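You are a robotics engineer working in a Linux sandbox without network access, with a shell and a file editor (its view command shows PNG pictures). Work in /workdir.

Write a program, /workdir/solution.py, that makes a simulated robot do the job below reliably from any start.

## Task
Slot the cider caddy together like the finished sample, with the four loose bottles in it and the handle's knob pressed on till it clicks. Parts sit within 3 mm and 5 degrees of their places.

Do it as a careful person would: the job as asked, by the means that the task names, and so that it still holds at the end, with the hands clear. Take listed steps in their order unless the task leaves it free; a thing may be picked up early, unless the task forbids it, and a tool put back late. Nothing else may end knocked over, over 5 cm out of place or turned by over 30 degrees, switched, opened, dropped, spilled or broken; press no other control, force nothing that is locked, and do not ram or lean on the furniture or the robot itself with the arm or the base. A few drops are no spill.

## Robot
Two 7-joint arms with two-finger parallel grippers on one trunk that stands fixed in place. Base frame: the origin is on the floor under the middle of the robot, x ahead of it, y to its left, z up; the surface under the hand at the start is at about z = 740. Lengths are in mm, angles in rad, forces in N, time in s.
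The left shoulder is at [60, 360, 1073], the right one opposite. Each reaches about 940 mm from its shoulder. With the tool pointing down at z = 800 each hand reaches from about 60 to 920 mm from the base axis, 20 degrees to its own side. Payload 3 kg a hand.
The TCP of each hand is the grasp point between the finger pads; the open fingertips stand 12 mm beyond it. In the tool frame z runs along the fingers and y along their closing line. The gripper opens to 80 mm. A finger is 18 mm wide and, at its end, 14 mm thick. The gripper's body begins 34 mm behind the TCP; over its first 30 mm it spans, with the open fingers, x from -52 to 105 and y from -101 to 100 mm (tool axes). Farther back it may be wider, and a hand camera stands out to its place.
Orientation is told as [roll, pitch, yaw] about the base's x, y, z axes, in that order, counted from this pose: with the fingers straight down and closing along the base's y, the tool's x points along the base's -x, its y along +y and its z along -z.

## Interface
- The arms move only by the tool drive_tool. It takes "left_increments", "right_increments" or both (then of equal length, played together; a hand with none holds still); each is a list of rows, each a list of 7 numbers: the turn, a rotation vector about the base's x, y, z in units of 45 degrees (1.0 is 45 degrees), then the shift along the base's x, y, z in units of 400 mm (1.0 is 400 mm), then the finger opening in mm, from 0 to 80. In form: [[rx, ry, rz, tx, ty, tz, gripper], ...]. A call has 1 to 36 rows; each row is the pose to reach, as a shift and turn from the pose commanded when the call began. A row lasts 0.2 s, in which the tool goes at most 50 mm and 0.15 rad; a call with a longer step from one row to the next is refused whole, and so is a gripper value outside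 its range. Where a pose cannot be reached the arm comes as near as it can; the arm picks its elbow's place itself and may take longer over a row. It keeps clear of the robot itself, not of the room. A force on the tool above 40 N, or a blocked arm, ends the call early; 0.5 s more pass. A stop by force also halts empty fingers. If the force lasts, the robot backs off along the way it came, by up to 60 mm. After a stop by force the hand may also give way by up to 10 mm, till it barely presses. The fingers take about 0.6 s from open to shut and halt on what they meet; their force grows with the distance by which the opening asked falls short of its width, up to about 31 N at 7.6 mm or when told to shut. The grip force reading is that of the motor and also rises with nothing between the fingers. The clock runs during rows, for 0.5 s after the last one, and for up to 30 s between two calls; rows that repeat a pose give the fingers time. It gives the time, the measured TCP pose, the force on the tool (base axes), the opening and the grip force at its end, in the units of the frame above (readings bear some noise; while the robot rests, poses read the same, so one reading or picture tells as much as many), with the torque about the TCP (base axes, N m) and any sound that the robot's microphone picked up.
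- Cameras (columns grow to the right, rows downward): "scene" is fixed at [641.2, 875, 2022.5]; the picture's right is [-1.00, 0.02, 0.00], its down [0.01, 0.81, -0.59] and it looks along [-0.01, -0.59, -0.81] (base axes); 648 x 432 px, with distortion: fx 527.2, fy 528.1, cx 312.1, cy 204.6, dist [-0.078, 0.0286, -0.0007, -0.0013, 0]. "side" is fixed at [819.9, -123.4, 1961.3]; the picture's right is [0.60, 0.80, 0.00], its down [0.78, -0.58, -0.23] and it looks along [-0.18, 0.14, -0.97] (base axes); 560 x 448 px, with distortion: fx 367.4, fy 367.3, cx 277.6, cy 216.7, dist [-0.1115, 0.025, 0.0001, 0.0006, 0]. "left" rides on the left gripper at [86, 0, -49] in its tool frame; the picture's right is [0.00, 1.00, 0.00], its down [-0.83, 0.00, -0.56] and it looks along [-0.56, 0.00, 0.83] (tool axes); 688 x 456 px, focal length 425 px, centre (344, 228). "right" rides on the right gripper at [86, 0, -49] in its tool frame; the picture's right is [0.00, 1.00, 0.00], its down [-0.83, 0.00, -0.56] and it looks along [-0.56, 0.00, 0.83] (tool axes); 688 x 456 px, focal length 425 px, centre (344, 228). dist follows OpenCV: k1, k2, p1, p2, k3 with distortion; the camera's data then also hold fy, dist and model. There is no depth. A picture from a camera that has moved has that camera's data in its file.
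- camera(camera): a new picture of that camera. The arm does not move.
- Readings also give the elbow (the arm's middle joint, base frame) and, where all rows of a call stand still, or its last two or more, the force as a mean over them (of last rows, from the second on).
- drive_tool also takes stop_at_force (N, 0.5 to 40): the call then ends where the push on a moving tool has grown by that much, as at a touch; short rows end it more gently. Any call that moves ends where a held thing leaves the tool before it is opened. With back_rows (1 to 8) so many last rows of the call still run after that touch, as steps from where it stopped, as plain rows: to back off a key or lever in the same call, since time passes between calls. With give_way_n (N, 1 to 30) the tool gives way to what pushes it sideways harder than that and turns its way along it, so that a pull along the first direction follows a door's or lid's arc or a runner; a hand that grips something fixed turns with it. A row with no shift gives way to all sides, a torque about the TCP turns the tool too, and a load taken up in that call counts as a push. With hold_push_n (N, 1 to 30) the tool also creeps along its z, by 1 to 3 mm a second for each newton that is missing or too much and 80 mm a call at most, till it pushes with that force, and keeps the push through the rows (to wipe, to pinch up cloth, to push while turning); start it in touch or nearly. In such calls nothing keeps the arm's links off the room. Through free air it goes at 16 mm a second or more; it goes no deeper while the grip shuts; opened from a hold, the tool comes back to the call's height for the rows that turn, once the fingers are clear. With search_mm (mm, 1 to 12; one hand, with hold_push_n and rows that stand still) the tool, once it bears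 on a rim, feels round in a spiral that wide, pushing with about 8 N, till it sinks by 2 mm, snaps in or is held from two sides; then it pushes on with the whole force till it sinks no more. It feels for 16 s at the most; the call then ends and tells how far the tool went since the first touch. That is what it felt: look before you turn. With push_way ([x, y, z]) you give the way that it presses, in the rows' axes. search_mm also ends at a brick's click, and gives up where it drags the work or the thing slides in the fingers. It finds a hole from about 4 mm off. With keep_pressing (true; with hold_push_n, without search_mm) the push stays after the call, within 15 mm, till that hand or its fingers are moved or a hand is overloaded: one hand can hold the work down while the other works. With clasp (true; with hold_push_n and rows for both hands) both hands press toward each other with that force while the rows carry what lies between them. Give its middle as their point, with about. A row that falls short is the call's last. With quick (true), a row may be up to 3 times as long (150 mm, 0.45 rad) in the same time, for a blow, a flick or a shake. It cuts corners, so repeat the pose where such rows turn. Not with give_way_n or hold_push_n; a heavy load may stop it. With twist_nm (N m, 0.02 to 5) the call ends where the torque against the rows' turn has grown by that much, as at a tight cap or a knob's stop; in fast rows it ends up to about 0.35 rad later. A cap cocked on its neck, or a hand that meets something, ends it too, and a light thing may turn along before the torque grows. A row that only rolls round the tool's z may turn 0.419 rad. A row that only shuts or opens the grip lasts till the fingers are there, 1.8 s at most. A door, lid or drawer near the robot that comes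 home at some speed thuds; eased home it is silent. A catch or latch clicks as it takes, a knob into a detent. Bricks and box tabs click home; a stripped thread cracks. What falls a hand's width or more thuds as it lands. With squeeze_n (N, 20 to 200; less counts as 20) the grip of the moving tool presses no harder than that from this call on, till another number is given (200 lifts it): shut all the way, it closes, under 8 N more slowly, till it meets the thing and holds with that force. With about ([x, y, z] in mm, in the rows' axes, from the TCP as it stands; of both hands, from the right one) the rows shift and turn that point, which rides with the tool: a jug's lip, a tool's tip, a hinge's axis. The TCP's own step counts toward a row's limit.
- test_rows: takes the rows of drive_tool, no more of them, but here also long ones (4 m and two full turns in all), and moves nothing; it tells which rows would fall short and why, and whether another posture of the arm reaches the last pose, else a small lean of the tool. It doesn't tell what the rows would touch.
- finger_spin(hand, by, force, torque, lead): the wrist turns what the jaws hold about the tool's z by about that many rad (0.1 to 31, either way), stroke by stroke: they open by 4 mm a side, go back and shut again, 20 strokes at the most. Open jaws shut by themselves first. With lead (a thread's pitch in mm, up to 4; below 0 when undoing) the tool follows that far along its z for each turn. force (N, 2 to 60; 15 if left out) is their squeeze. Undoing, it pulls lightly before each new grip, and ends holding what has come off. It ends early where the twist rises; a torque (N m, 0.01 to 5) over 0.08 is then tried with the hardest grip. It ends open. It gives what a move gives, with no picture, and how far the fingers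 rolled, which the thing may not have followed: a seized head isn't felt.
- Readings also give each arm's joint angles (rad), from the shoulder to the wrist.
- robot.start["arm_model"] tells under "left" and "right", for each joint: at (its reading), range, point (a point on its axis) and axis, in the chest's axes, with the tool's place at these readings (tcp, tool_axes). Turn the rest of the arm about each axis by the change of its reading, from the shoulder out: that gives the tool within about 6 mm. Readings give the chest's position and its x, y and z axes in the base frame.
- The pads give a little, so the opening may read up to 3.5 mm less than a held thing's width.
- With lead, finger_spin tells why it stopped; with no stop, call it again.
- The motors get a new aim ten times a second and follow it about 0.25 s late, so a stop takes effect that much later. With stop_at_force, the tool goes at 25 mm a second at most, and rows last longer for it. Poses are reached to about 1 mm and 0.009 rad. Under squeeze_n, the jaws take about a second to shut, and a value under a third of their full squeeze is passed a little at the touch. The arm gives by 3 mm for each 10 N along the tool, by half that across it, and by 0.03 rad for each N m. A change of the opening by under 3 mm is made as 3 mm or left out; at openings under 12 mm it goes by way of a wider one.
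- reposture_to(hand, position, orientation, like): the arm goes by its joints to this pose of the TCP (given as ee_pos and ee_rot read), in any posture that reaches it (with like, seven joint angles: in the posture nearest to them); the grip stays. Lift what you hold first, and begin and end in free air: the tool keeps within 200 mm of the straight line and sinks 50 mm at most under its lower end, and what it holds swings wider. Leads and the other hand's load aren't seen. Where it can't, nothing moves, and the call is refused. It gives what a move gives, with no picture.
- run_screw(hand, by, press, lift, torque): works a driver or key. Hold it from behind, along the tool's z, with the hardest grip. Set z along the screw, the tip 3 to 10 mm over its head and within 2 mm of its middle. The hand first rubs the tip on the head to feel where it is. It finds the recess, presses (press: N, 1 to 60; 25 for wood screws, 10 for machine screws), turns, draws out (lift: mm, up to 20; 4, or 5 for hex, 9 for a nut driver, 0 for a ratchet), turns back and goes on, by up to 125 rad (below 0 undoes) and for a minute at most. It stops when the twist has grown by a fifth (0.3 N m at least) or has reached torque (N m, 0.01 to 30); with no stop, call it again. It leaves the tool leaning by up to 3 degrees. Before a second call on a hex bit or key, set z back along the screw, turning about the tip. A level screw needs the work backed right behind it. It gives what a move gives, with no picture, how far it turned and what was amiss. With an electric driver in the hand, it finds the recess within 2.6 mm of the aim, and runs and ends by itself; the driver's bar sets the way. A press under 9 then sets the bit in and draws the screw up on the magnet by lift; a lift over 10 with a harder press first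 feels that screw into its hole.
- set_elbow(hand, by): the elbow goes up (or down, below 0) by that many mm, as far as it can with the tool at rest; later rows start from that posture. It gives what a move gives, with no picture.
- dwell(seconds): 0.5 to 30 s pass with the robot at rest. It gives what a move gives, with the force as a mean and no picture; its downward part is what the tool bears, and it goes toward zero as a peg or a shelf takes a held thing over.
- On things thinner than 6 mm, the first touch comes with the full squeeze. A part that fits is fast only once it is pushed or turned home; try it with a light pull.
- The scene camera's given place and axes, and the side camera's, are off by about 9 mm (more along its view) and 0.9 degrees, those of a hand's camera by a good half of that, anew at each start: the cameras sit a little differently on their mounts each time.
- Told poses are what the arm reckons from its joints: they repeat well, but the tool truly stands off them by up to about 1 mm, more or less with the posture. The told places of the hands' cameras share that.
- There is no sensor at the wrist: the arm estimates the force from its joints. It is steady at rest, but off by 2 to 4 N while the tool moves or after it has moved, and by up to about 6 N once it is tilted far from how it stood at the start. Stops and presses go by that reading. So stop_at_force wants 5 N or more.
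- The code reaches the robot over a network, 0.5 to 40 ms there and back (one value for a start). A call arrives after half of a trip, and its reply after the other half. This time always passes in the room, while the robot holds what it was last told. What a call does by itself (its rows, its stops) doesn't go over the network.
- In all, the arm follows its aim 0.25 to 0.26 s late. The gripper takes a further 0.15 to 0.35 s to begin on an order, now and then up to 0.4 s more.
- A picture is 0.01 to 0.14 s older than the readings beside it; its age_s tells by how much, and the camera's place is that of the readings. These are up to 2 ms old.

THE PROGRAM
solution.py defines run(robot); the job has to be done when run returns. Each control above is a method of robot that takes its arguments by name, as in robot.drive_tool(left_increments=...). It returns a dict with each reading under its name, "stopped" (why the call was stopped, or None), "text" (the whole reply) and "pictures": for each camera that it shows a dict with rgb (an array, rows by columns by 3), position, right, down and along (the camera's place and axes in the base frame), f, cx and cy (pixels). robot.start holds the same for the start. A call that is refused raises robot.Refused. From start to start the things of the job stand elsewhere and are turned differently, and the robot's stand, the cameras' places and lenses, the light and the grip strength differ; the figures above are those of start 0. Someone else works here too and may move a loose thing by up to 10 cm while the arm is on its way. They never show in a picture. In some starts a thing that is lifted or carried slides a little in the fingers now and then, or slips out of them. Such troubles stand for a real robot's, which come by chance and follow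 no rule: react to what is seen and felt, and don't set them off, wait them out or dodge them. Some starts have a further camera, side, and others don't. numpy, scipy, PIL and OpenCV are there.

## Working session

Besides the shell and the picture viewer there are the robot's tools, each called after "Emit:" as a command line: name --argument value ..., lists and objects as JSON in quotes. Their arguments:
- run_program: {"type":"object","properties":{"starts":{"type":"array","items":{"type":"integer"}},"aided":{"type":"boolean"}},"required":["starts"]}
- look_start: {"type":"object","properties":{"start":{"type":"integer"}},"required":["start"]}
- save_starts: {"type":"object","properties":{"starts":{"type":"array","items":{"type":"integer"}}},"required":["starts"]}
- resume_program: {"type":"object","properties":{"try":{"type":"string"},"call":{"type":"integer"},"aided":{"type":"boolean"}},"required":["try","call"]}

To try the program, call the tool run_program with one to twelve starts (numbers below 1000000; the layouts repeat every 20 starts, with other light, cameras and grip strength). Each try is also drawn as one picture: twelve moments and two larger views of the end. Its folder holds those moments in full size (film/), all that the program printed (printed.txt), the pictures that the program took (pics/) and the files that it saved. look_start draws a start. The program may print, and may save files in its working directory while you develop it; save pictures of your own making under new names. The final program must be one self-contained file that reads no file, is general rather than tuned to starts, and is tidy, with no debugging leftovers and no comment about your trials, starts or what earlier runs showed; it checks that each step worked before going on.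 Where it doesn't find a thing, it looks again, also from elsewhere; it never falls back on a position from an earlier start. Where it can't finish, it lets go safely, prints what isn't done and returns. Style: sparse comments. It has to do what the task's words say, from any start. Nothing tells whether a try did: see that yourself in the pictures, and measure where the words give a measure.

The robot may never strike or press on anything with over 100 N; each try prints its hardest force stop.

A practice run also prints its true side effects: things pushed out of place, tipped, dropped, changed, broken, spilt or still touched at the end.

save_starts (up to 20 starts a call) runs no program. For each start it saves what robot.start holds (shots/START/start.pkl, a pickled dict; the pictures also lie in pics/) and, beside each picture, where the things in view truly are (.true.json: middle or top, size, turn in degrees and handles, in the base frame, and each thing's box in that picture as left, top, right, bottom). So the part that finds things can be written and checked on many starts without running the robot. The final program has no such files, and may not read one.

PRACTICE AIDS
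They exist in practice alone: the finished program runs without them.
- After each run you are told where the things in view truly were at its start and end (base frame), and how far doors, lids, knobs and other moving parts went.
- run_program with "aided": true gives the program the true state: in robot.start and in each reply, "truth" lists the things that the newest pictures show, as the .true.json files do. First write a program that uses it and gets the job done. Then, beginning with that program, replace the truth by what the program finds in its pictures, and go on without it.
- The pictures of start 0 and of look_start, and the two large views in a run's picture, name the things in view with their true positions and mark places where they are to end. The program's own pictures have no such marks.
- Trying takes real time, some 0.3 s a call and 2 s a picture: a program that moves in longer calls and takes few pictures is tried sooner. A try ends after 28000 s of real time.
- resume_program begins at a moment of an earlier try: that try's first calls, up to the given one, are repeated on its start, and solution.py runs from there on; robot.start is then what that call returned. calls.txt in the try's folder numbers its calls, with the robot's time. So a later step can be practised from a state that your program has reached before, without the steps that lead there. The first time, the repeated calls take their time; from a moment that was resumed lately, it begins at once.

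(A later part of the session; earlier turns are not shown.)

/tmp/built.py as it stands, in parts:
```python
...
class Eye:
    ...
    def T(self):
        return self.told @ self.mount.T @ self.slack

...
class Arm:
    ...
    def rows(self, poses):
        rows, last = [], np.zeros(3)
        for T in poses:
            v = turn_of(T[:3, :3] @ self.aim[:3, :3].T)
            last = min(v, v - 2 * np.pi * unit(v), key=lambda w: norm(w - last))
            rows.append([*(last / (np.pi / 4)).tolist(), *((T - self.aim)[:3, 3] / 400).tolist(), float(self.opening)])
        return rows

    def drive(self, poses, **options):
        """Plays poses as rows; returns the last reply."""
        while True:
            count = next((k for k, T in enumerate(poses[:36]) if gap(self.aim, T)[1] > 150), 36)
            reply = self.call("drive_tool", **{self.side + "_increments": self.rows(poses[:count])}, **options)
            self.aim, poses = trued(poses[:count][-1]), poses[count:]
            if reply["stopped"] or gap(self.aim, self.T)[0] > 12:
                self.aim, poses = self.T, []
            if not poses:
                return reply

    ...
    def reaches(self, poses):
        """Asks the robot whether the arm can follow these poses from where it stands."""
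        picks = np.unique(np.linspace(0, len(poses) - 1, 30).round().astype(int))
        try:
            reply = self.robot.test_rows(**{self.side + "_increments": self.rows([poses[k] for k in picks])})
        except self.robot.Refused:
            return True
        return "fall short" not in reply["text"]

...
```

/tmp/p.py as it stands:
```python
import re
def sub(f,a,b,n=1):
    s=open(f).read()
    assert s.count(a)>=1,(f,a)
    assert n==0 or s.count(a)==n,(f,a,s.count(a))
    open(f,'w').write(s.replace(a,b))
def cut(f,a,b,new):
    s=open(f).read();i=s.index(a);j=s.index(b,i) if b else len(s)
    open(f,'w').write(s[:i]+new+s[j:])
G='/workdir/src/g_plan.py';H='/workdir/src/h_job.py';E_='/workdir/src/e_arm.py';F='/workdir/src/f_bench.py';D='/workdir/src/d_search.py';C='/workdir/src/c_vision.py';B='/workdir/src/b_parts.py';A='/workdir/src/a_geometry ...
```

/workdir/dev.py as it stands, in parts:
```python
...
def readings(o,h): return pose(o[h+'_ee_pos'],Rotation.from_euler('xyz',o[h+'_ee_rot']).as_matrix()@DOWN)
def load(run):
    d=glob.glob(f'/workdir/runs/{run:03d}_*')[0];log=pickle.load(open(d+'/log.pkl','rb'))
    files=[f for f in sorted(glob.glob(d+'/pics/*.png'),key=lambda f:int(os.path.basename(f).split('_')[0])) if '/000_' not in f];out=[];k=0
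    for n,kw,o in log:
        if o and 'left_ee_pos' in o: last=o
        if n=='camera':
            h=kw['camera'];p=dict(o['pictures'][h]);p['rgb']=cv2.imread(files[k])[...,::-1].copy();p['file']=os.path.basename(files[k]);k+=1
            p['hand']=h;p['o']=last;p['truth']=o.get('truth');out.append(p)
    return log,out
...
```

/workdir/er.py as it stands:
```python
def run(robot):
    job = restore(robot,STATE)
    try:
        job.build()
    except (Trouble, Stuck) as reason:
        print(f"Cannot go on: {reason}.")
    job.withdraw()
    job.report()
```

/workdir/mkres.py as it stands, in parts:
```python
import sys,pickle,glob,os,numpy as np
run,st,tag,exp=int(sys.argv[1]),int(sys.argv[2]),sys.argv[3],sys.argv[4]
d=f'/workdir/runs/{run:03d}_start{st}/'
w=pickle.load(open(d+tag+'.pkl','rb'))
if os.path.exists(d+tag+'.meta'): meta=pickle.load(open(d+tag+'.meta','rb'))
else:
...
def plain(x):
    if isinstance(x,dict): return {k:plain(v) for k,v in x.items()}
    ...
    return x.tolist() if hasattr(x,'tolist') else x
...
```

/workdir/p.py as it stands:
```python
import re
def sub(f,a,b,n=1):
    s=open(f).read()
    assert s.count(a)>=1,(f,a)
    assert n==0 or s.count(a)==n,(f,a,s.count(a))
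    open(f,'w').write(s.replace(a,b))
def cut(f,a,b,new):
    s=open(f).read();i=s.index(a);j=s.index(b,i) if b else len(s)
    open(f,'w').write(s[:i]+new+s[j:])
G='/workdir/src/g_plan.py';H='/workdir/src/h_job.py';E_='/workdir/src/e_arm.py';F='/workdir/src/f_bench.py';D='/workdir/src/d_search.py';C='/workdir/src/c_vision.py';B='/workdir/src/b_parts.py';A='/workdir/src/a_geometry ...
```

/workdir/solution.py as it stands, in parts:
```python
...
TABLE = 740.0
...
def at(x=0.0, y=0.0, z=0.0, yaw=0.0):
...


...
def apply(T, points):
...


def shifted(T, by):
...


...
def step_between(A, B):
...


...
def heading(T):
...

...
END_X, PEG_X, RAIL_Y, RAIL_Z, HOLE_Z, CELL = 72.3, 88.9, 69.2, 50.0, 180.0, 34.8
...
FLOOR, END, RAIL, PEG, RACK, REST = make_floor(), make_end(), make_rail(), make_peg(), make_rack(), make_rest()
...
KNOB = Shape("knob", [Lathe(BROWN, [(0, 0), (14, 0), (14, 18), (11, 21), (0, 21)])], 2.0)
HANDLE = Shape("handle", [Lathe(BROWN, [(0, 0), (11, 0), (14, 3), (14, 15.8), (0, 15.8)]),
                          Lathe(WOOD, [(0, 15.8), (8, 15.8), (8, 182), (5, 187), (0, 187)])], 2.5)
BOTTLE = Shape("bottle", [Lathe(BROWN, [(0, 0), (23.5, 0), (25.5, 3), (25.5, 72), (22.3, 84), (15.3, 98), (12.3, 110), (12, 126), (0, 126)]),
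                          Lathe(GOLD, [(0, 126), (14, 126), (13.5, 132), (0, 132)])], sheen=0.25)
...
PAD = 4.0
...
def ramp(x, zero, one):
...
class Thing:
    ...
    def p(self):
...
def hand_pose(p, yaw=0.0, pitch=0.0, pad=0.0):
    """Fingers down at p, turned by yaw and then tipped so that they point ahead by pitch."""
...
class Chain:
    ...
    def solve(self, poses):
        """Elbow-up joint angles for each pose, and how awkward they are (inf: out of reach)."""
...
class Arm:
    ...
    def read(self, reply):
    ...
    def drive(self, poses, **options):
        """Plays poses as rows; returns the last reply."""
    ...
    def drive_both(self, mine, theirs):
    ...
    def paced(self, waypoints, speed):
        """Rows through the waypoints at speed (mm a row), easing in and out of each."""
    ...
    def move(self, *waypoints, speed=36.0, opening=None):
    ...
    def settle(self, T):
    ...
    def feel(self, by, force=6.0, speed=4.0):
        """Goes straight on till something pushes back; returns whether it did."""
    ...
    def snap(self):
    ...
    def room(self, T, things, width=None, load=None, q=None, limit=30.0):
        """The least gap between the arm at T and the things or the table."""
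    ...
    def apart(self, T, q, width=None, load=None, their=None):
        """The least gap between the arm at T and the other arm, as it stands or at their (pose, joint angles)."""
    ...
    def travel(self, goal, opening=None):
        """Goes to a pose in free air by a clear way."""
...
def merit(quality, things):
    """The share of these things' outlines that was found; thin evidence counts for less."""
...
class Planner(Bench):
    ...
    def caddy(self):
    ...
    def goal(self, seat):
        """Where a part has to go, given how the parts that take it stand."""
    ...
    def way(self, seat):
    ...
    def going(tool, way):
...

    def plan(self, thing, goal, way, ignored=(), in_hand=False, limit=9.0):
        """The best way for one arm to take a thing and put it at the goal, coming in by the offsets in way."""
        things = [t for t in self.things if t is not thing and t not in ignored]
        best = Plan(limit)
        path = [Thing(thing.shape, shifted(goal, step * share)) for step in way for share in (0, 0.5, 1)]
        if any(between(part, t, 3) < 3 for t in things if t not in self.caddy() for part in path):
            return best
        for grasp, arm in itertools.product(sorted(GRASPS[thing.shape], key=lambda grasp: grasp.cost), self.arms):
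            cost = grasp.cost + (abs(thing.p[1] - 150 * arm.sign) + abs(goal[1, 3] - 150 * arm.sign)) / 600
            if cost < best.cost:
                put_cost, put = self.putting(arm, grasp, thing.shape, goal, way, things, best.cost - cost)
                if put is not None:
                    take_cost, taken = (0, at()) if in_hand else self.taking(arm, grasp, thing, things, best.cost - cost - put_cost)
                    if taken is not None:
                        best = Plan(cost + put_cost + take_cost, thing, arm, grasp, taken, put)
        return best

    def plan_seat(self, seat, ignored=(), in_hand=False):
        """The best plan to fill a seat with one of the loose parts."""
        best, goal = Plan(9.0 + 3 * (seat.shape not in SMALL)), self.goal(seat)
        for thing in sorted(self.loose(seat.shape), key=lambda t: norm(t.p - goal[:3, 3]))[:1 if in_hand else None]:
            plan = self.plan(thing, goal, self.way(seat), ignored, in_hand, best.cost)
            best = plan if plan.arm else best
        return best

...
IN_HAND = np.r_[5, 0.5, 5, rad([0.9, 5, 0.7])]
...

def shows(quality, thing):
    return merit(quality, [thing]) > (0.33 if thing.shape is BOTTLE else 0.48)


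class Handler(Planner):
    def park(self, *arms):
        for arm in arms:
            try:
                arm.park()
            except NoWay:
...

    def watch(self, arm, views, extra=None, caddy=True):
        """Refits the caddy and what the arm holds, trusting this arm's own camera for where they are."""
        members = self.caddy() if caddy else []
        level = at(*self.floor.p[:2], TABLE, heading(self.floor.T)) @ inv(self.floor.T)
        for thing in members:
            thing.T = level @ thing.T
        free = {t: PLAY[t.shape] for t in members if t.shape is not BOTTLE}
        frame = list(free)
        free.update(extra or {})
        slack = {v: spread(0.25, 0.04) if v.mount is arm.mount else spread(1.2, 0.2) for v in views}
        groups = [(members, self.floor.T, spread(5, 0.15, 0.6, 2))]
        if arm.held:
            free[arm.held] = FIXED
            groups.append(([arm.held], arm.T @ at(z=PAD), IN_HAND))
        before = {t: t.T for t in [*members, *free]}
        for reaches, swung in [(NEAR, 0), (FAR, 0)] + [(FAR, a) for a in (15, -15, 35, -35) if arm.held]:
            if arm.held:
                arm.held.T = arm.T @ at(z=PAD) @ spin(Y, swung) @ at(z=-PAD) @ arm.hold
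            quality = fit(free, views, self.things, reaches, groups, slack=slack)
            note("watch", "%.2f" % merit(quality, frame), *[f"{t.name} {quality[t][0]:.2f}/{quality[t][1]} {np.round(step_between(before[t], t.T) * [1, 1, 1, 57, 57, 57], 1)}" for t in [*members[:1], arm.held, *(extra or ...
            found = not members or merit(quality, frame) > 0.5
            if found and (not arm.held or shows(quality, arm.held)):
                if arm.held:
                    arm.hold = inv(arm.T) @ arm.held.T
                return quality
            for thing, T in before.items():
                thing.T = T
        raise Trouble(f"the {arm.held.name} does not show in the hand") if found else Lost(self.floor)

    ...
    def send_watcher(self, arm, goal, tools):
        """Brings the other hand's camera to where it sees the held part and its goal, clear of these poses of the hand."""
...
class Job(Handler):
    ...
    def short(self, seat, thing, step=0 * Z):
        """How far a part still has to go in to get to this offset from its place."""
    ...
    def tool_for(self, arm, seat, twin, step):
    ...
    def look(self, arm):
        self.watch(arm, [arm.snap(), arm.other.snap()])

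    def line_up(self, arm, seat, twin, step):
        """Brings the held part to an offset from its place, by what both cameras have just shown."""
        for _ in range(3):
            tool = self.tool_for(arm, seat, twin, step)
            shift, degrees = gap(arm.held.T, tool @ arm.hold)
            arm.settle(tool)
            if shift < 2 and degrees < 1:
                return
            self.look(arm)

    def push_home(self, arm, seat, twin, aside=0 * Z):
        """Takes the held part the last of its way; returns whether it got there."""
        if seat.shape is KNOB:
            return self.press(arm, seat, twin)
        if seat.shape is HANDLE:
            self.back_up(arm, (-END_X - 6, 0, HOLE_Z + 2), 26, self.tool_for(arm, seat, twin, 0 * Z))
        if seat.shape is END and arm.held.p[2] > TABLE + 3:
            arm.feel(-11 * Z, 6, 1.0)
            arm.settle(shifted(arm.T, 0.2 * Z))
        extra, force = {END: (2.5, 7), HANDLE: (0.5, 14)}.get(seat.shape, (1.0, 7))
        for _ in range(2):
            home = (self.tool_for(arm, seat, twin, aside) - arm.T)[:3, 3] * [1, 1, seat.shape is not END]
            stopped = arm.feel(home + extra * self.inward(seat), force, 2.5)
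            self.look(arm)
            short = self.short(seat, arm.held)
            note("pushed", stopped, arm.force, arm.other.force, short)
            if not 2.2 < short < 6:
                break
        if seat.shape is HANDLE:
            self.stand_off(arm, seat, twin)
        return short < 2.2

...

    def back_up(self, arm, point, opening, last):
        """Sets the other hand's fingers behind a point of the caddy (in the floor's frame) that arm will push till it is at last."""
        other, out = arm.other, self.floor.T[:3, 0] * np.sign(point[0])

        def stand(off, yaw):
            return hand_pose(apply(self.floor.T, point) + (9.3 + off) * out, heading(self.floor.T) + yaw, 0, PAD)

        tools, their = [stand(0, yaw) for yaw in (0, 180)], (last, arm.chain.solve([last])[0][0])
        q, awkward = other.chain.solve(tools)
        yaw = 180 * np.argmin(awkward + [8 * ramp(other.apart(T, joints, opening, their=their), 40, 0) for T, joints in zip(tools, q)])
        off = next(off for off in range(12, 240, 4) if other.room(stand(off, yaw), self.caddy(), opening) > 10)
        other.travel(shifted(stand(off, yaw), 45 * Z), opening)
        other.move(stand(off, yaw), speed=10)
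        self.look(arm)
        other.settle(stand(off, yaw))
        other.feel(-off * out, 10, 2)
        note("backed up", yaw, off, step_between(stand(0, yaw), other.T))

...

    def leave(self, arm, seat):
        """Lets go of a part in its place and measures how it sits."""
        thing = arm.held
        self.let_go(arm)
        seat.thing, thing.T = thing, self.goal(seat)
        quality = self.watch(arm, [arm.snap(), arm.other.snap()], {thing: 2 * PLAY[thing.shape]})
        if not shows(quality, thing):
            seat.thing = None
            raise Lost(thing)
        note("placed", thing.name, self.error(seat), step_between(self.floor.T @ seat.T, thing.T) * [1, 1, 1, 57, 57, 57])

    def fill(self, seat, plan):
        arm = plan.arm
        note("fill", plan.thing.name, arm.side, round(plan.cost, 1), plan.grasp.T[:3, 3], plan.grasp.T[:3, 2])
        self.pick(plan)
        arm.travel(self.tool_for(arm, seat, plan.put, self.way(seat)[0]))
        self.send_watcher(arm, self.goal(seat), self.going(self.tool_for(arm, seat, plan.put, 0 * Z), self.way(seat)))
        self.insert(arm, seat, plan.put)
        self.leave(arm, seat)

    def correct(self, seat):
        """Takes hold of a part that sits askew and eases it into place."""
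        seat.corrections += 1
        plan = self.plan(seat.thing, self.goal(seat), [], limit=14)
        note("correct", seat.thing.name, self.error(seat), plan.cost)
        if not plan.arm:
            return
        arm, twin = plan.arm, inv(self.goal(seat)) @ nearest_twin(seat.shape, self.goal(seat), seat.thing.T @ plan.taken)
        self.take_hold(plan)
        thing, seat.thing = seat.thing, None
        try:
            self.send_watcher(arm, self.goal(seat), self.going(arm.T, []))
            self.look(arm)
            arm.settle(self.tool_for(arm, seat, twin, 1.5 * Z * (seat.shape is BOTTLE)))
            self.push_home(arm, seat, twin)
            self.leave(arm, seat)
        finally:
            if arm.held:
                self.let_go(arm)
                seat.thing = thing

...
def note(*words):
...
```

```bash
cd /workdir && python3 - <<'EOF'
from dev import *
import collections
for d in sorted(glob.glob('runs/01[2-7]_start*')):
    try: log=pickle.load(open(d+'/log.pkl','rb'))
    except: continue
    last=None;n=0
    for k,(name,kw,o) in enumerate(log):
        if o and 'left_ee_pos' in o and name!='test_rows': last=o
        if name=='test_rows' and o and 'every row' not in o['text']:
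            h='left' if 'left_increments' in kw else 'right';rows=np.array(kw[h+'_increments']);T=readings(last,h)
            n+=1
            if n<5: print(d,k,h,T[:3,3].round(),'->',(T[:3,3]+rows[-1,3:6]*400).round(),'other',np.round(last[('left' if h=='right' else 'right')+'_ee_pos']),o['text'][:200].replace('\n',' '))
    print(d,n)
EOF
```

```text
runs/012_start0 0
runs/012_start13 0
runs/012_start14 0
runs/012_start3 0
runs/013_start14 0
runs/014_start13 0
runs/015_start1 0
runs/015_start14 286 left [ 550.  155. 1057.] -> [ 362. -185.  821.] other [ 360. -530. 1130.] left hand would fall short: row 22, 23, 24, 25, 26, 27, 28, 29, 30 (row 22: the arm would meet the other arm; short by 13.0 mm and 0.07 rad; another posture of the arm reaches the last pose)
runs/015_start14 287 left [ 550.  155. 1057.] -> [ 362. -185.  821.] other [ 360. -530. 1130.] left hand would fall short: row 20, 21, 22, 23, 24, 25, 26, 27, 28, 29, 30 (row 20: the arm would meet the other arm; short by 6.0 mm and 0.035 rad; another posture of the arm reaches the last pose)
runs/015_start14 299 left [ 422. -155.  826.] -> [589. 144. 832.] other [ 360. -530. 1130.] left hand would fall short: row 6, 7, 8 (row 6: the arm would meet the other arm; short by 27.0 mm and 0.0 rad; another posture of the arm reaches the last pose)
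runs/015_start14 300 left [ 422. -155.  826.] -> [589. 144. 832.] other [ 360. -530. 1130.] left hand would fall short: row 7, 8, 9 (row 7: the arm would meet the other arm; short by 32.0 mm and 0.0 rad; another posture of the arm reaches the last pose)
runs/015_start14 14
runs/016_start1 0
runs/016_start14 0
runs/016_start22 0
runs/016_start3 0
runs/016_start45 0
runs/016_start66 0
runs/017_start1 0
```

```bash
cd /workdir && cat mock.py t.py sum.sh; sed -n 80,140p dev.py; cat e2.py | head -60
```

```text
from dev import *
import traceback
class Mock:
    class Refused(Exception): pass
    def __init__(s,st):
        s.start=pickle.load(open(f'/workdir/shots/{st}/start.pkl','rb'));s.o={k:v for k,v in s.start.items() if k.startswith(('left','right'))};s.n=0;s.t=0;s.cmd={}
    def setT(s,h,T):
        s.o[h+'_ee_pos']=T[:3,3].copy();s.o[h+'_ee_rot']=Rotation.from_matrix(T[:3,:3]@DOWN).as_euler('xyz')
        s.o[h+'_joint angles']=getattr(s.job,h).chain.solve([T])[0][0]
    def drive_tool(s,**k):
        s.n+=1
        for h in('left','right'):
            r=k.get(h+'_increments')
            if r:
                a=getattr(s.job,h);s.t+=len(r)*.2+.5;r=r[-1];T=pose(a.aim[:3,3]+np.array(r[3:6])*400,turn(np.array(r[:3])*np.pi/4)@a.aim[:3,:3]);s.setT(h,T)
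                s.o[h+'_width']=r[6] if r[6]>0 else s.job.want*(a.held is not None or a.width>0 and a.opening==0 and np.abs(r[:6]).max()<1e-6)
        return dict(s.o,stopped=None,text='click')
    def test_rows(s,**k): s.n+=1;return {'text':''}
    def set_elbow(s,**k): return dict(s.o,stopped=None,text='')
    def reposture_to(s,**k): return dict(s.o,stopped=None,text='')
class MJob(Job):
    def spot_check(s,thing,views): return 0,0
    def watch(s,*a,**k): return {t:(1,100) for t in s.things}
    def take_hold(s,plan): s.want=plan.grasp.width-1;return super().take_hold(plan)
    def sits(s,seat): return True
def mjob(st):
    r=Mock(st);j=MJob(r);r.job=j
    th,_,ol=pickle.load(open(f'/workdir/worlds/{st}.pkl','rb'))
    j.things+=[Thing(SH[n],T) for n,T in th];j.outline=ol;j.sample=j.things[1:16]
    for a in j.arms:
        r.setT(a.side,a.home);a.read(r.o);a.aim=a.T;a.snap=(lambda a:lambda:Eye(a.T,a.mount,[]))(a)
    return j,r
def top(j,extra=(),S=.8):
    im=np.full((int(800*S),int(1400*S),3),255,np.uint8)
    px=lambda p:np.round(np.c_[(700-p[:,1])*S,(1150-p[:,0])*S]).astype(np.int32)
    cv2.polylines(im,[px(j.outline)],True,(0,0,0))
    ps=[(patch,t.shape.solids[0].colour) for t in j.things for patch in np.split(apply(t.T,t.shape.corners),t.shape.cuts)]
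    for p,c in sorted(ps,key=lambda x:x[0][:,2].max()): cv2.fillPoly(im,[px(p)],PAL[min(c,5)].tolist())
    for p in extra:
        for q in px(p): cv2.circle(im,tuple(q.tolist()),1,(255,0,255),-1)
    return im
def why(e,n=3):
    tb=e.__traceback__
    while tb.tb_next: tb=tb.tb_next
    L=tb.tb_frame.f_locals
    if 'goal' not in L or not isinstance(L['self'],Arm): return
    a=L['self'];goal=L['goal'];print(a.T[:3,3],a.T[:3,2],goal[:3,3],goal[:3,2],a.chain.twist(a.T),a.chain.twist(goal))
    R=list(a.routes(goal))
    for route in [R[1],R[len(R)//2],R[-3]][:n]:
        path=[a.T]
        for T in route: path+=a.line(path[-1],T,18,7)
        q,aw=a.chain.solve(path);print([T[:3,3].round() for T in route],''.join('.' if np.isfinite(x) else 'X' for x in aw))
        print(' '.join('%d'%a.room(T,a.obstacles(),L['width'],q=qq) for T,qq in zip(path,q)))
        print('apart',min(a.apart(T,qq,L['width']) for T,qq in zip(path,q)))
def endjob(run,st,tag='end'):
    import shutil
    th,_,ol=pickle.load(open(f'/workdir/runs/{run:03d}_start{st}/{tag}.pkl','rb'))
    j,r=mjob(st%20);del j.things[:];j.things+=[Thing(SH[n],T) for n,T in th];j.outline=ol;j.sample=j.things[1:16]
    j.floor=j.things[0];j.site=j.floor.T
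    for s in j.seats:
        for t in j.loose(s.shape):
            if norm(t.middle-apply(j.floor.T@s.T,s.shape.middle))<6: s.thing=t;break
    return j,r
from mock import *
for s in map(int,sys.argv[1:]):
    j,r=mjob(s);t0=time.time()
    print('=====',s)
    try: j.build()
    except (Trouble,Stuck) as e: print("FAIL",e,[f.name for f in traceback.extract_tb(e.__traceback__)])
    print('cpu %.0f'%(time.time()-t0),'calls',r.n,'t %.0f'%r.t)
    cv2.imwrite(f'v/m{s}.png',top(j))
grep -v -E "^(grip|touch|pushed|placed|no touch|press|inspect|click|site cost|watch|spot)" | awk '/^fill/{printf "%s:%s:%s ",substr($2,1,3),substr($3=="divider"?$4:$3,1,1),($3=="divider"?$5:$4);next}/^shift/{printf "[>%s %s %.1f] ",$2,substr($(NF-1),1,1),$NF;next}/^no watcher/{printf "(nw) ";next}/^=====/{printf "\n#%s ",$2;next}{print}' | cut -c1-420
        if n=='camera':
            h=kw['camera'];p=dict(o['pictures'][h]);p['rgb']=cv2.imread(files[k])[...,::-1].copy();p['file']=os.path.basename(files[k]);k+=1
            p['hand']=h;p['o']=last;p['truth']=o.get('truth');out.append(p)
    return log,out
def loads(run,start):
    d=glob.glob(f'/workdir/runs/{run:03d}_start{start}')[0];log=pickle.load(open(d+'/log.pkl','rb'))
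    files=[f for f in sorted(glob.glob(d+'/pics/*.png'),key=lambda f:int(os.path.basename(f).split('_')[0])) if '/000_' not in f];out=[];k=0
    for n,kw,o in log:
        if o and 'left_ee_pos' in o: last=o
        if n=='camera':
            h=kw['camera'];p=dict(o['pictures'][h]);p['rgb']=cv2.imread(files[k])[...,::-1].copy();p['file']=os.path.basename(files[k]);k+=1
            p['hand']=h;p['o']=last;p['truth']=o.get('truth');out.append(p)
    return log,out
def survey(s):
    log,pics=loads(5 if s<3 else 6,s);m={'left':Mount(),'right':Mount()}
    return [mkview(p,m[p['hand']]) for p in pics],m,pics
PAL=np.array([(128,128,128),(130,200,240),(255,80,0),(0,200,0),(20,40,140),(0,255,255)],np.float32)
def paint(c): return np.clip((c@PAL)/np.maximum(c.sum(2,keepdims=True),1),0,255).astype(np.uint8)
SH={s.name:s for s in (FLOOR,END,RAIL,PEG,RACK,REST,LOWER,UPPER,HOLDER,KNOB,HANDLE,BOTTLE)}
def solved(s):
    vs,m,pics=survey(s);th,ms,sl=pickle.load(open('/workdir/res.pkl','rb'))[s]
    for h in m: m[h].T=ms[h]
    for v,a in zip(vs,sl): v.slack=a
    return vs,m,[Thing(SH[n],T) for n,T in th]
def around(im,view,p,r,S):
    c=(view.project(p)*S).astype(int);im=cv2.copyMakeBorder(im,r,r,r,r,0);c=np.clip(c,0,np.array(im.shape[1::-1])-2*r)
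    return im[c[1]:c[1]+2*r,c[0]:c[0]+2*r]

def mkview(p,mount):
    h=p['hand'];o='left' if h=='right' else 'right';T=readings(p['o'],h);U=readings(p['o'],o)
    v=View(p,T,mount,fingers(BLIND,T,p['o'][h+'_width'])+[Thing(PALM,U)]+fingers(FINGER,U,p['o'][o+'_width']));v.rgb=p['rgb'];v.tool=T;v.file=p['file'];return v
class End(BaseException): pass
class Replay:
    class Refused(Exception): pass
    def __init__(s,run,start,stop=None):
        s.log,pics=loads(run,start);s.pics=iter(pics);s.k=0;s.start=s.log[0][2];s.stop=stop;s.file=None
    def __getattr__(s,n):
        def f(**kw):
            s.k+=1
            if s.k>=len(s.log) or s.k==s.stop: raise End(f'log ends at {s.k}')
            m,_,o=s.log[s.k]
            if m!=n: raise End(f'diverged at {s.k}: {n} vs {m}')
            if o is None: raise s.Refused('x')
            if n=='camera':
                p=next(s.pics);s.file=p['file'];return {'pictures':{kw['camera']:p}}
            return o
        return f
def world(run,s):
    th,ms,ol=pickle.load(open(f'/workdir/runs/{run:03d}_start{s}/world.pkl','rb'));m={h:Mount() for h in ms}
    for h in m: m[h].T=ms[h]
    log,pics=loads(run,s)
    return [mkview(p,m[p['hand']]) for p in pics],[Thing(SH[n],T) for n,T in th],m
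def faces_multi(shape,data,**k):
    # merge starts by giving faces() per-view thing lists
    import types
    keys={};rows=[];lathe=shape.round;fold=k.get('fold',(0,1));bz=k.get('bz',10 if lathe else 25)
    def key(p,n):
        p=p.copy();n=n.copy()
        if lathe:
            r=np.hypot(*p[:2]);n=np.array([(n[:2]@p[:2])/r,0,n[2]]);p=np.array([r,0,p[2]])
        for a in fold:
def run(robot):
    fl=[t for t in robot.start['truth'] if t['name']=='caddy floor'][0]['centre']
    th,ol=min(WORLDS,key=lambda w:norm(np.array(w[0][0][1])[:2,3]-fl[:2]))
    b=Job(robot);b.things+=[Thing(_SH[n],np.array(T)) for n,T in th];b.outline=np.array(ol,np.float32);b.sample=b.things[1:16];b.floor=b.things[0]
    b.spot_check=lambda *a:(0,0)
    for arm in b.arms: arm.move(shifted(arm.T, Z * max(0, 1100 - arm.T[2, 3]))); arm.snap=lambda:None
    b.park(*b.arms)
    out=[]
    for shape,name,k in ((KNOB,'knob',0),(PEG,'peg',0),(BOTTLE,'cider',0),(END,'end',0),(PEG,'peg',1),(BOTTLE,'cider',1),(END,'end',1),(BOTTLE,'cider',2)):
        t=b.loose(shape)[k];plan=b.plan(t,t.T,[],limit=12)
        if not plan.arm: continue
        arm=plan.arm;home=t.T@plan.taken
        try:
            b.pick(plan);t0=robot.log[-1][2]['time_s'];low=arm.T
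            arm.move(shifted(arm.T,Z*(250-(home[2,3]-740))),speed=30);A=arm.T;B=shifted(A,unit((arm.chain.shoulder-A[:3,3])*[1,1,0])*120);row=[]
            for n in range(8):
                arm.move(B,A,speed=30)
                tr=[x for x in robot.log[-1][2].get('truth',[]) if name in x['name'] and x['centre'][2]>900]
                if tr: row.append(apply(inv(arm.T),tr[0]['centre']).round())
            note(name,'ok',np.array(row).astype(int).tolist());out.append(name+' ok')
            arm.move(low,speed=30);arm.feel(-41*Z,7);b.let_go(arm)
        except Trouble as e:
            note(name,e,arm.T[:3,3]);out.append('%s %s after %.0f s'%(name,e,robot.log[-1][2]['time_s']-t0 if 'slip' in str(e) else -1))
            if arm.held: break
            arm.grip(80);arm.move(shifted(arm.T,Z*max(0,1000-arm.T[2,3])))
    print(out)
```

```bash
cd /workdir && python3 te.py 17 1 240 262 265 268 271 274 277 280 300 | sed 's/bott([^)]*) t.//g'; python3 tc.py 17 1 255 280 | cut -c1-150
```

```text
240 end(-0.1 -0.5 -0.2) t0 end(-0.7 -0.7 -0.2) t0 rail(0.0 -0.1 0.0) t0 rail(0.2 -0.8 0.0) t0 divi(-1.0 -0.2 0.0) t0 divi(-1.0 -0.2 0.0) t0 peg(-0.3 -1.6 1.0) t0 peg(-0.4 -0.5 1.0) t0    
262 end(-0.1 -0.5 -0.2) t0 end(-0.7 -0.7 -0.2) t0 rail(0.0 -0.1 0.0) t0 rail(0.2 -0.8 0.0) t0 divi(-1.0 -0.2 0.0) t0 divi(-1.0 -0.2 0.0) t0 peg(-0.3 -1.6 1.0) t0 peg(-0.4 -0.5 1.0) t0    
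265 end(-0.1 -0.5 -0.2) t0 end(-0.7 -0.7 -0.2) t0 rail(0.0 -0.1 0.0) t0 rail(0.2 -0.8 0.0) t0 divi(-1.0 -0.2 0.0) t0 divi(-1.0 -0.2 0.0) t0 peg(-0.3 -1.6 1.0) t0 peg(-0.4 -0.5 1.0) t0    
268 end(-0.1 -0.5 -0.2) t0 end(0.3 -0.5 -0.2) t0 rail(0.0 -0.1 0.0) t0 rail(0.2 -0.8 0.0) t0 divi(-1.0 -0.2 0.0) t0 divi(-1.0 -0.2 0.0) t0 peg(-0.3 -1.6 1.0) t0 peg(-0.4 -0.5 1.0) t0    
271 end(-2.1 -0.8 -0.2) t1 end(0.3 -0.5 -0.2) t0 rail(-1.0 -0.3 0.0) t0 rail(-1.0 -0.0 0.0) t0 divi(-1.0 -0.2 0.0) t0 divi(-1.0 -0.2 0.0) t0 peg(-0.3 -1.6 1.0) t0 peg(-0.4 -0.5 1.0) t0     hand(0.4 -0.8 0.0) t0
274 end(-2.1 -0.8 -0.2) t1 end(0.3 -0.5 -0.2) t0 rail(-1.0 -0.3 0.0) t0 rail(-1.0 -0.0 0.0) t0 divi(-1.0 -0.2 0.0) t0 divi(-1.0 -0.2 0.0) t0 peg(-0.3 -1.6 1.0) t0 peg(-0.4 -0.5 1.0) t0     hand(0.4 -0.8 0.0) t0
277 end(-2.1 -0.8 -0.2) t1 end(0.3 -0.5 -0.2) t0 rail(-1.0 -0.3 0.0) t0 rail(-1.0 -0.0 0.0) t0 divi(-1.0 -0.2 0.0) t0 divi(-1.0 -0.2 0.0) t0 peg(-0.3 -1.6 1.0) t0 peg(-0.4 -0.5 1.0) t0     hand(0.4 -0.8 -1.0) t0
280 end(-2.1 -0.8 -0.2) t1 end(0.3 -0.5 -0.2) t0 rail(-1.0 -0.3 0.0) t0 rail(-1.0 -0.0 0.0) t0 divi(-1.0 -0.2 0.0) t0 divi(-1.0 -0.2 0.0) t0 peg(-0.3 -1.6 1.0) t0 peg(-0.4 -0.5 1.0) t0     hand(0.4 -0.8 -1.0) t0
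300 end(-2.1 -0.8 -0.2) t1 end(0.3 -0.5 -0.2) t0 rail(-1.0 -0.3 0.0) t0 rail(-1.0 -0.0 0.0) t0 divi(-1.0 -0.2 0.0) t0 divi(-1.0 -0.2 0.0) t0 peg(-0.3 -1.6 1.0) t0 peg(-0.4 -0.5 1.0) t0     hand(0.4 -0.8 -1.0) t0
255 drive l 1 t1622.4 [641.2 387.7 924.6] [ 0.    0.01 -1.  ] w 26.6 g 34.3 F [0.1, -0.9, 1.1]  []
256 drive l 4 t1623.7 [637.8 372.1 924.7] [ 0.    0.01 -1.  ] w 26.6 g 34.4 F [-0.6, -0.8, -0.3]  []
259 drive l 1 t1624.9 [638.5 373.2 924.4] [ 0.  0. -1.] w 26.6 g 34.1 F [-0.9, 0.2, 0.4]  []
260 test_rows every row is in reach
261 drive r 10 t1627.6 [572.3   8.1 970.6] [-0. -0. -1.] w 25.6 g 0.1 F [-1.0, 0.0, 0.9]  []
262 drive r 9 t1629.9 [572.7   8.  925.6] [-0. -0. -1.] w 25.6 g 0.2 F [-0.5, 1.5, 0.3]  []
265 drive r 1 t1631.1 [573.    8.1 926.8] [-0. -0. -1.] w 25.6 g 0.0 F [-0.9, 2.2, -0.1]  []
266 drive r 1 t1631.8 [573.8   8.5 925.9] [-0. -0. -1.] w 25.6 g 0.1 F [-1.3, 2.3, 0.2]  []
267 drive r 1 t1632.5 [572.8   8.2 925.8] [-0. -0. -1.] w 25.6 g 0.0 F [-1.2, 2.1, 0.5]  []
268 drive r 7 t1634.4 [575.2  20.2 925.6] [-0. -0. -1.] w 25.6 g 0.1 F [-0.7, 1.7, 0.4]  []
269 drive l 36 t1642.1 [623.  284.1 924.8] [ 0.01  0.01 -1.  ] w 26.6 g 34.3 F [2.0, 0.3, -0.8]  []
270 drive l 36 t1649.8 [607.6 195.9 924.7] [ 0.  0. -1.] w 26.6 g 33.4 F [-0.3, 0.8, 0.0]  []
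273 drive r 8 t1652.6 [573.2   6.5 925.8] [-0. -0. -1.] w 25.6 g 0.1 F [-0.9, 1.0, -1.2]  []
274 drive r 8 t1654.7 [573.    6.3 970.5] [-0. -0. -1.] w 25.6 g 0.0 F [-1.0, 2.0, -1.0]  []
275 test_rows every row is in reach
276 drive r 10 t1657.7 [ 639.4   23.4 1079.6] [-0.08  0.15 -0.99] w 79.7 g 0.0 F [-0.5, -0.2, -1.0]  []
277 drive l 2 t1659.0 [607.6 195.9 924.7] [ 0.  0. -1.] w 39.7 g 0.0 F [-0.9, -0.4, 0.6]  []
278 drive l 9 t1661.3 [607.  195.7 964.9] [ 0.    0.01 -1.  ] w 39.7 g 0.0 F [0.1, -1.5, -0.7]  []
```

```bash
cd /workdir
cat > q.py <<'EOF'
from p import *
sub(H,'''def shows(quality, thing):
    return merit(quality, [thing]) > (0.33 if thing.shape is BOTTLE else 0.48)
''','''def shows(quality, thing):
    return merit(quality, [thing]) > (0.33 if thing.shape is BOTTLE else 0.48)


def may_be_there(quality, thing):
    """Whether a thing shows, as far as it is not hidden."""
    share, count = quality[thing]
    return shows(quality, thing) or share * count + 6 > 0.65 * count
''')
sub(H,"def watch(self, arm, views, extra=None, caddy=True):","def watch(self, arm, views, extra=None, caddy=True, play=IN_HAND):")
sub(H,"arm.T @ at(z=PAD), IN_HAND))","arm.T @ at(z=PAD), play))")
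sub(H,"(not arm.held or shows(quality, arm.held))","(not arm.held or may_be_there(quality, arm.held))")
sub(H,'''        self.watch(arm, [arm.snap(), arm.other.snap()])

    def line_up''','''        in_cell = arm.held.shape is BOTTLE and arm.held.p[2] < TABLE + 60
        self.watch(arm, [arm.snap(), arm.other.snap()], play=IN_HAND * (0.02 if in_cell else 1))

    def line_up''')
sub(H,"1.5 * Z * (seat.shape is BOTTLE)","4 * Z * (seat.shape is BOTTLE)")
sub(H,'''            self.back_up(arm, (-END_X - 6, 0, HOLE_Z + 2), 26, self.tool_for(arm, seat, twin, 0 * Z))''','''            self.back_up(arm, -END_X - 6, -1, 32, self.tool_for(arm, seat, twin, 0 * Z))''')
sub(H,'''        if seat.shape is HANDLE:
            self.stand_off(arm, seat, twin)
''','''        if seat.shape is HANDLE:
            self.stand_off(arm.other, -1)
            self.watch_seat(arm, seat, twin)
''')
cut(H,"    def back_up(","    def leave(",'''    def back_up(self, arm, x, side, opening, last):
        """Sets the other hand's fingers against the caddy on the handle's line, at x from this side; arm will get as far as last."""
        other, out = arm.other, side * self.floor.T[:3, 0]

        def stand(off, yaw):
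            return hand_pose(apply(self.floor.T, (x, 0, HOLE_Z)) + (9.3 + off) * out, heading(self.floor.T) + yaw, 0, PAD)

        tools, their = [stand(0, yaw) for yaw in (0, 180)], (last, arm.chain.solve([last])[0][0])
        q, awkward = other.chain.solve(tools)
        yaw = 180 * np.argmin(awkward + [8 * ramp(other.apart(T, joints, opening, their=their), 40, 0) for T, joints in zip(tools, q)])
        off = next((off for off in range(12, 60, 4) if other.room(stand(off, yaw), self.caddy(), opening) > 6), 12)
        other.travel(shifted(stand(off, yaw), 45 * Z), opening)
        other.move(stand(off, yaw), speed=10)
        self.look(arm)
        other.settle(stand(off, yaw))
        other.feel(-off * out, 10, 2)
        note("backed up", yaw, off, step_between(stand(0, yaw), other.T))

    def stand_off(self, arm, side):
        arm.move(shifted(arm.T, 12 * side * self.floor.T[:3, 0]), speed=4)
        arm.move(shifted(arm.T, 45 * Z), speed=12)

    def press(self, arm, seat, twin):
        """Presses the knob on with the other hand behind the handle, then stands the ends upright; returns whether it clicked."""
        other, inward = arm.other, self.inward(seat)
        self.back_up(arm, seat.anchors[0].T[0, 3], 1, 0, self.tool_for(arm, seat, twin, 0 * Z))
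        self.look(arm)
        stand, idle = other.T[:3, 3], (other.force - arm.force) @ inward / 2
        clicked = "click" in arm.drive(arm.paced([self.tool_for(arm, seat, twin, -6 * inward)], 2), stop_at_force=8)["text"]
        for _ in range(45):
            push, yielded = (other.force - arm.force) @ inward / 2 - idle, (other.T[:3, 3] - stand) @ inward
            note("press", round(push, 1), round(yielded, 1), round(self.short(seat, arm.held), 1), arm.force, other.force, arm.width)
            if clicked or push > 31 or self.short(seat, arm.held) < -9:
                break
            reply = arm.drive_both(shifted(arm.aim, (1.0 if yielded < 1.5 else 0.4) * inward), shifted(other.aim, -np.clip(0.3 + 0.5 * yielded, 0, 1) * inward))
            clicked = "click" in reply["text"]
            if clicked: note(reply["text"][-200:])
        arm.drive_both(arm.T, shifted(other.T, 0.5 * inward))
        self.stand_off(other, 1)
        self.clicked = clicked
        self.watch_seat(arm, seat, twin)
        if clicked:
            self.look(arm)
            note("centre", ((self.floor.T @ seat.T)[:3, 3] - arm.held.p) @ inward)
            arm.settle(shifted(arm.T, inward * (((self.floor.T @ seat.T)[:3, 3] - arm.held.p) @ inward)))
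            self.back_up(arm, END_X - 6, -1, 32, arm.T)
            self.stand_off(other, -1)
            self.watch_seat(arm, seat, twin)
        return clicked

''')
sub(H,'''    def line_up(''','''    def watch_seat(self, arm, seat, twin):
        self.send_watcher(arm, self.goal(seat), self.going(self.tool_for(arm, seat, twin, 0 * Z), self.way(seat)))

    def line_up(''')
sub(H,'''        self.send_watcher(arm, self.goal(seat), self.going(self.tool_for(arm, seat, plan.put, 0 * Z), self.way(seat)))
        self.insert''','''        self.watch_seat(arm, seat, plan.put)
        self.insert''')
sub(G,"def plan(self, thing, goal, way, ignored=(), in_hand=False, limit=9.0):","def plan(self, thing, goal, way, ignored=(), in_hand=False, limit=9.0, arms=None):")
sub(G,"key=lambda grasp: grasp.cost), self.arms):","key=lambda grasp: grasp.cost), arms or self.arms):")
sub(G,"ignored, in_hand, best.cost)","ignored, in_hand, best.cost, self.arms_for(seat))")
sub(G,'''    def plan_seat(''','''    def arms_for(self, seat):
        """The handle and the knob each go in by the arm on their side, so that the other arm can back them up."""
        return {HANDLE: [self.left], KNOB: [self.right]}.get(seat.shape, self.arms)

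    def plan_seat(''')
EOF
python3 q.py && python3 mkres.py 15 1 s24 er.py && python3 -c "import ast;ast.parse(open('solution.py').read())"
```

```text
call 817
```

Emit:
resume_program --try "015_start1" --call 817 --aided true

```text
start 1: the program ran to its end; ended at 1794 s after 401 calls; force stops 0; side effects: none; picture: runs/018_start1/film.png
truly, at the start (base frame, mm): caddy floor middle [689.0, 175.0, 754.0], turned -91.0 degrees; caddy divider middle [722.0, 349.0, 778.0], turned -27.0 degrees; caddy divider middle [656.0, -102.0, 778.0], turned 14.0 degrees; caddy end middle [772.0, 447.0, 849.0], turned -27.0 degrees; locking peg middle [652.0, -305.0, 766.0], turned 25.0 degrees; caddy rail middle [747.0, 398.0, 773.0], turned -27.0 degrees; caddy end middle [682.0, -208.0, 849.0], turned 14.0 degrees; locking peg middle [646.0, 23.0, 766.0], turned -97.0 degrees; caddy rail middle [669.0, -155.0, 773.0], turned 14.0 degrees; pear cider bottle middle [809.0, 587.0, 806.0], turned 87.0 degrees; pear cider bottle middle [716.0, 594.0, 806.0], turned 49.0 degrees; pear cider bottle middle [732.0, -361.0, 806.0], turned -143.0 degrees; pear cider bottle middle [812.0, -73.0, 806.0], turned -110.0 degrees; caddy handle middle [482.0, 370.0, 764.0], turned 20.0 degrees; handle knob middle [451.0, 88.0, 751.0], turned -176.0 degrees; grooved holder middle [669.0, -155.0, 754.0], turned -76.0 degrees
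truly, at the end (base frame, mm): caddy floor middle [591.0, 95.0, 754.0], turned -100.0 degrees; caddy divider middle [590.0, 92.0, 798.0], turned -100.0 degrees; caddy divider middle [590.0, 93.0, 798.0], turned -8.0 degrees; caddy end middle [602.0, 166.0, 841.0], turned -10.0 degrees; locking peg middle [576.0, 6.0, 770.0], turned -10.0 degrees; caddy rail middle [659.0, 84.0, 815.0], turned -99.0 degrees; caddy end middle [579.0, 24.0, 841.0], turned -10.0 degrees; locking peg middle [606.0, 184.0, 770.0], turned -10.0 degrees; caddy rail middle [523.0, 107.0, 815.0], turned 81.0 degrees; pear cider bottle middle [618.0, 55.0, 834.0], turned -86.0 degrees; pear cider bottle middle [562.0, 133.0, 834.0], turned -85.0 degrees; pear cider bottle middle [551.0, 67.0, 834.0], turned -75.0 degrees; pear cider bottle middle [630.0, 124.0, 834.0], turned -21.0 degrees; caddy handle middle [591.0, 94.0, 919.0], turned -9.0 degrees; handle knob middle [577.0, 5.0, 919.0], turned -10.0 degrees; handle rest middle [483.0, 369.0, 752.0], turned -71.0 degrees
Setback: the knob is stuck on its way in
Cannot go on: the knob cannot be found.
Not done: a end sits 6.8 mm and 4.3 degrees off its place.
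Not done: a end sits 6.4 mm and 3.2 degrees off its place.
Not done: a rail sits 3.5 mm and 0.7 degrees off its place.
Not done: a handle sits 8.9 mm and 0.6 degrees off its place.
Not done: a knob is not in the caddy.
Not done: the knob has not clicked home.
```

```bash
cd /workdir && grep -v "^watch" runs/018_start1/notes.txt | cut -c1-170 | head -120
```

```text
--- step 1 call 817 pic 0 cpu 1
inspect lower divider 0.7/0.5 upper divider 0.6/2.2 end 0.6/0.2 end 0.2/0.2 peg 0.8/0.6 peg 0.9/1.0 rail 0.3/0.5 rail 1.1/0.9 bottle 3.8/1.5 bottle 1.9/1.2 bottle 1.6/1.4
correct bottle [3.83 1.46] 0.6898146845418627
spot bottle [ 0.51 99.  ] [ 2.01 -0.3   0.21 -0.01  0.    0.01]
spot bottle [ 0.73 82.  ] [ 0.71  0.95  0.1   0.   -0.   -0.02]
grip bottle 25.6 [ 0.94  0.64 -0.15 -0.   -0.01 -0.  ]
pushed True [ 0.4  0.5 -2.8] [-0.3  1.7 -0.2] 0.0010961859323595853
placed bottle [2.2  0.02] [-2.12 -0.49  0.07 -0.01 -0.02 -0.  ]
--- step 2 call 859 pic 12 cpu 9
inspect lower divider 0.6/0.5 upper divider 0.7/2.0 end 0.6/0.3 end 0.1/0.3 peg 0.7/0.3 peg 0.7/0.8 rail 0.5/0.1 rail 0.6/0.5 bottle 2.3/0.0 bottle 2.0/1.2 bottle 1.7/1.4
fill handle left 6.1 [-4.   0.   3.2] [ 1.  0. -0.]
spot handle [  0.78 150.  ] [-0.3  -0.33  0.04  0.   -0.    0.  ]
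spot handle [ 0.79 95.  ] [-0.29 -0.   -0.05 -0.    0.   -0.  ]
grip handle 26.6 [ 0.13 -0.45 -0.29  0.   -0.   -0.  ]
backed up 0 12 [ 0.14  0.78 -0.63  0.01 -0.    0.  ]
pushed False [-0.1 -0.5  0.6] [-0.7  1.8  0.6] 2.9454554505491775
pushed False [1.1 0.9 1.2] [-1.2  0.9  0.9] 0.8084835403803966
placed handle [5.1  0.17] [ 0.13  0.94  4.98 -0.1  -0.14 -0.01]
--- step 3 call 926 pic 30 cpu 21
correct end [3.05 2.02] 14
--- step 4 call 926 pic 30 cpu 21
correct end [3.05 2.02] 14
--- step 5 call 926 pic 30 cpu 21
correct handle [5.1  0.17] 6.186695515104018
spot handle [  0.98 130.  ] [-0.14  0.13 -0.02 -0.   -0.   -0.  ]
spot handle [ 0.94 72.  ] [-0.35 -0.31 -0.17 -0.   -0.   -0.  ]
grip handle 26.6 [ 0.45  0.29 -0.48  0.    0.   -0.  ]
backed up 0 12 [-0.44  0.23  0.33  0.    0.   -0.01]
pushed False [1.4 1.  1.1] [ 1.1 -0.6  0.4] 0.9828196447951063
placed handle [7.61 0.09] [ 0.07  0.49  7.58 -0.09 -0.    0.01]
--- step 6 call 961 pic 40 cpu 26
correct handle [7.61 0.09] 5.693124459241854
spot handle [  0.98 127.  ] [-0.49 -0.34 -0.32  0.   -0.   -0.  ]
spot handle [ 0.94 70.  ] [-0.23  0.08 -0.2  -0.   -0.   -0.  ]
grip handle 26.6 [-0.19 -0.4   0.32  0.    0.   -0.  ]
backed up 0 12 [ 1.19 -0.16  0.46  0.   -0.    0.  ]
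pushed False [2.5 3.9 0.4] [-1.  -3.3  2.5] 1.6396691599096616
placed handle [9.17 0.03] [ 0.13  0.11  9.17  0.02 -0.02  0.  ]
--- step 7 call 996 pic 50 cpu 33
shift knob [ 516. -260.  740.] 0.0 left 6.914381243214612
spot knob [ 1. 54.] [ 1.04  0.42 -0.24 -0.   -0.    0.01]
spot knob [ 1. 54.] [ 0.46 -0.15  0.15 -0.   -0.   -0.  ]
grip knob 26.6 [-0.    0.05 -0.42 -0.   -0.01  0.  ]
spot knob [  0.81 108.  ] [-1.03  0.39  0.48  0.   -0.   -0.01]
--- step 8 call 1025 pic 56 cpu 39
fill knob right 3.8 [ 1.37  0.   18.76] [-0.34  0.   -0.94]
spot knob [ 1. 50.] [-0.23 -0.07 -0.33  0.   -0.    0.04]
spot knob [ 0.98 50.  ] [ 0.2  -0.07 -0.03 -0.    0.    0.  ]
grip knob 26.9 [-0.27 -0.56  0.53 -0.   -0.    0.  ]
backed up 180 12 [ 0.03 -0.35  0.29 -0.   -0.    0.  ]
press -0.3 0.1 5.8 [-0.7  0.5  0.2] [-0.3 -1.2 -0.7] 26.9
press -0.2 0.2 5.8 [-0.7  0.5  0.2] [-0.2 -0.9 -0.7] 26.9
press -0.2 -1.1 4.2 [-0.5  0.3  2.6] [ 0.3 -1.1 -0.5] 26.9
press -0.1 -1.1 3.1 [-0.1  0.3  1.2] [ 0.5 -0.9 -0.6] 26.9
press -0.1 -1.1 2.1 [-0.6  0.4  2.1] [ 0.4 -1.  -0.7] 26.9
press 0.0 -1.0 1.0 [-0.2  0.3  2. ] [ 0.3 -0.7 -0.6] 26.9
press 1.4 -0.7 0.7 [-0.3 -1.3  3.4] [ 0.6  0.5 -0.5] 26.9
press 2.4 -0.5 0.3 [-1.  -2.   3.8] [ 1.2  1.6 -0.7] 26.9
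press 2.9 -0.3 0.1 [-0.7 -2.5  3.8] [ 1.2  2.1 -0.7] 26.9
press 4.2 0.2 -0.7 [-1.7 -4.   3.9] [1.6 3.  0.1] 26.9
press 0.9 -1.4 -3.6 [-0.6 -0.4  3.3] [-0.7  0.6  0.7] 26.9
press -0.8 -1.6 -5.3 [0.1 1.5 1.2] [-0.9 -0.9  0.6] 26.9
press 0.4 -1.3 -5.8 [-0.3  0.2  3.2] [-0.8  0.2  1. ] 26.9
press 1.6 -0.9 -6.5 [-0.8 -1.5  0.9] [0.8 0.6 0.9] 26.9
press 2.5 -0.8 -6.9 [-0.2 -2.4  1.1] [1.  1.6 0.7] 26.9
press 3.6 -0.4 -7.3 [-0.6 -3.2  0.9] [0.7 3.  0.2] 26.9
press 5.1 0.2 -8.2 [-0.9 -4.7  1.2] [ 1.   4.3 -0.1] 26.9
press 5.9 0.5 -8.7 [-2.  -5.5  1.4] [ 1.   5.  -0.1] 26.9
press 7.9 0.7 -8.8 [-2.5 -7.5  1.4] [ 0.9  7.  -0.4] 26.9
press 9.6 0.8 -9.0 [-2.8 -9.2  1.7] [1.  8.7 0.7] 26.9
caught 1
backed up 180 12 [-0.8  -0.47  0.26  0.    0.01  0.  ]
press 0.7 0.3 6.3 [-0.4  0.4 -0.3] [-0.5 -1.1  1.2] 26.9
press 0.9 0.3 5.4 [-0.4  0.2 -0.6] [-0.4 -1.   1.3] 26.9
press 1.5 -0.7 4.0 [-0.7  0.1 -0.8] [0.1 0.  1.4] 26.9
press 1.3 -0.7 3.4 [-0.2  0.2 -0.9] [ 0.2 -0.2  1.4] 26.9
press 1.7 -0.7 2.1 [-1.1 -0.5 -0.5] [ 0.  -0.2  1.4] 26.9
press 1.7 -0.7 1.1 [-1.2 -0.3 -1.2] [ 0.2 -0.1  1.3] 26.9
press 1.5 -0.7 0.0 [-2.1  0.1 -0.6] [ 0.  -0.2  1.4] 26.9
press 1.3 -0.7 -1.1 [-1.7  0.2 -0.4] [ 0.2 -0.4  1.3] 26.9
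press 1.4 -0.7 -2.5 [-1.4  0.2 -0.2] [ 0.  -0.1  1.4] 26.9
press 1.4 -0.8 -3.3 [-1.1  0.   2.6] [ 0.  -0.2  1.4] 26.9
press 1.8 -0.6 -4.4 [-1.4 -0.1  0.9] [-0.3  0.4  1.4] 26.9
press 2.8 -0.4 -4.6 [-0.8 -1.3  3.1] [0.  1.4 1.4] 26.9
press 4.3 0.5 -5.3 [-2.3 -2.6  3.5] [ 0.9  2.7 -0.2] 26.9
press 4.5 0.5 -5.2 [-2.3 -2.8  3.5] [ 1.1  2.8 -0.1] 26.9
press 7.4 0.7 -5.6 [-3.2 -5.6  3.8] [1.5 5.7 0. ] 26.9
press 8.5 0.5 -5.5 [-4.  -6.5  4.2] [2.  6.8 0.6] 26.9
press 10.2 1.2 -6.6 [-6.1 -8.1  4.7] [1.3 8.5 0.6] 26.9
press 12.6 1.2 -6.6 [ -6.9 -11.    5.5] [ 0.4 10.5  0.9] 26.9
press 12.9 1.3 -6.8 [ -6.4 -11.6   3.4] [ 0.5 10.5  0.8] 26.9
press 15.0 1.1 -6.6 [ -6.7 -13.3   3.3] [ 1.7 12.7  0.3] 26.9
press 17.7 1.2 -6.9 [ -8.2 -15.7   4.5] [ 1.  15.7  1.8] 26.9
press 18.8 0.8 -6.6 [ -8.3 -16.3   4.3] [ 2.1 17.1  0.8] 26.9
  REPLY 313 ['heard snap']
press 20.3 0.6 -7.3 [ -9.6 -17.2   7.2] [ 3.  18.9  0.9] 26.9
press 17.8 -1.1 -9.6 [ -7.2 -15.6   3.7] [ 4.3 15.6  1.7] 27.2
caught 1
  raise the knob is stuck on its way in ['_adv', 'advance', 'fill', 'insert', 'draw_back', '__init__']
TROUBLE the knob is stuck on its way in
relocate knob 0.17857142857142858 [[  1.     0.    -0.01 385.93]
 [ -0.01  -0.    -1.   -59.47]
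 [ -0.     1.    -0.   753.86]
 [  0.     0.     0.     1.  ]]
relocate knob 0.1721311475409836 [[  -0.49   -0.87    0.    377.3 ]
 [   0.87   -0.49    0.   -315.24]
 [   0.      0.      1.    739.74]
 [   0.      0.      0.      1.  ]]
```

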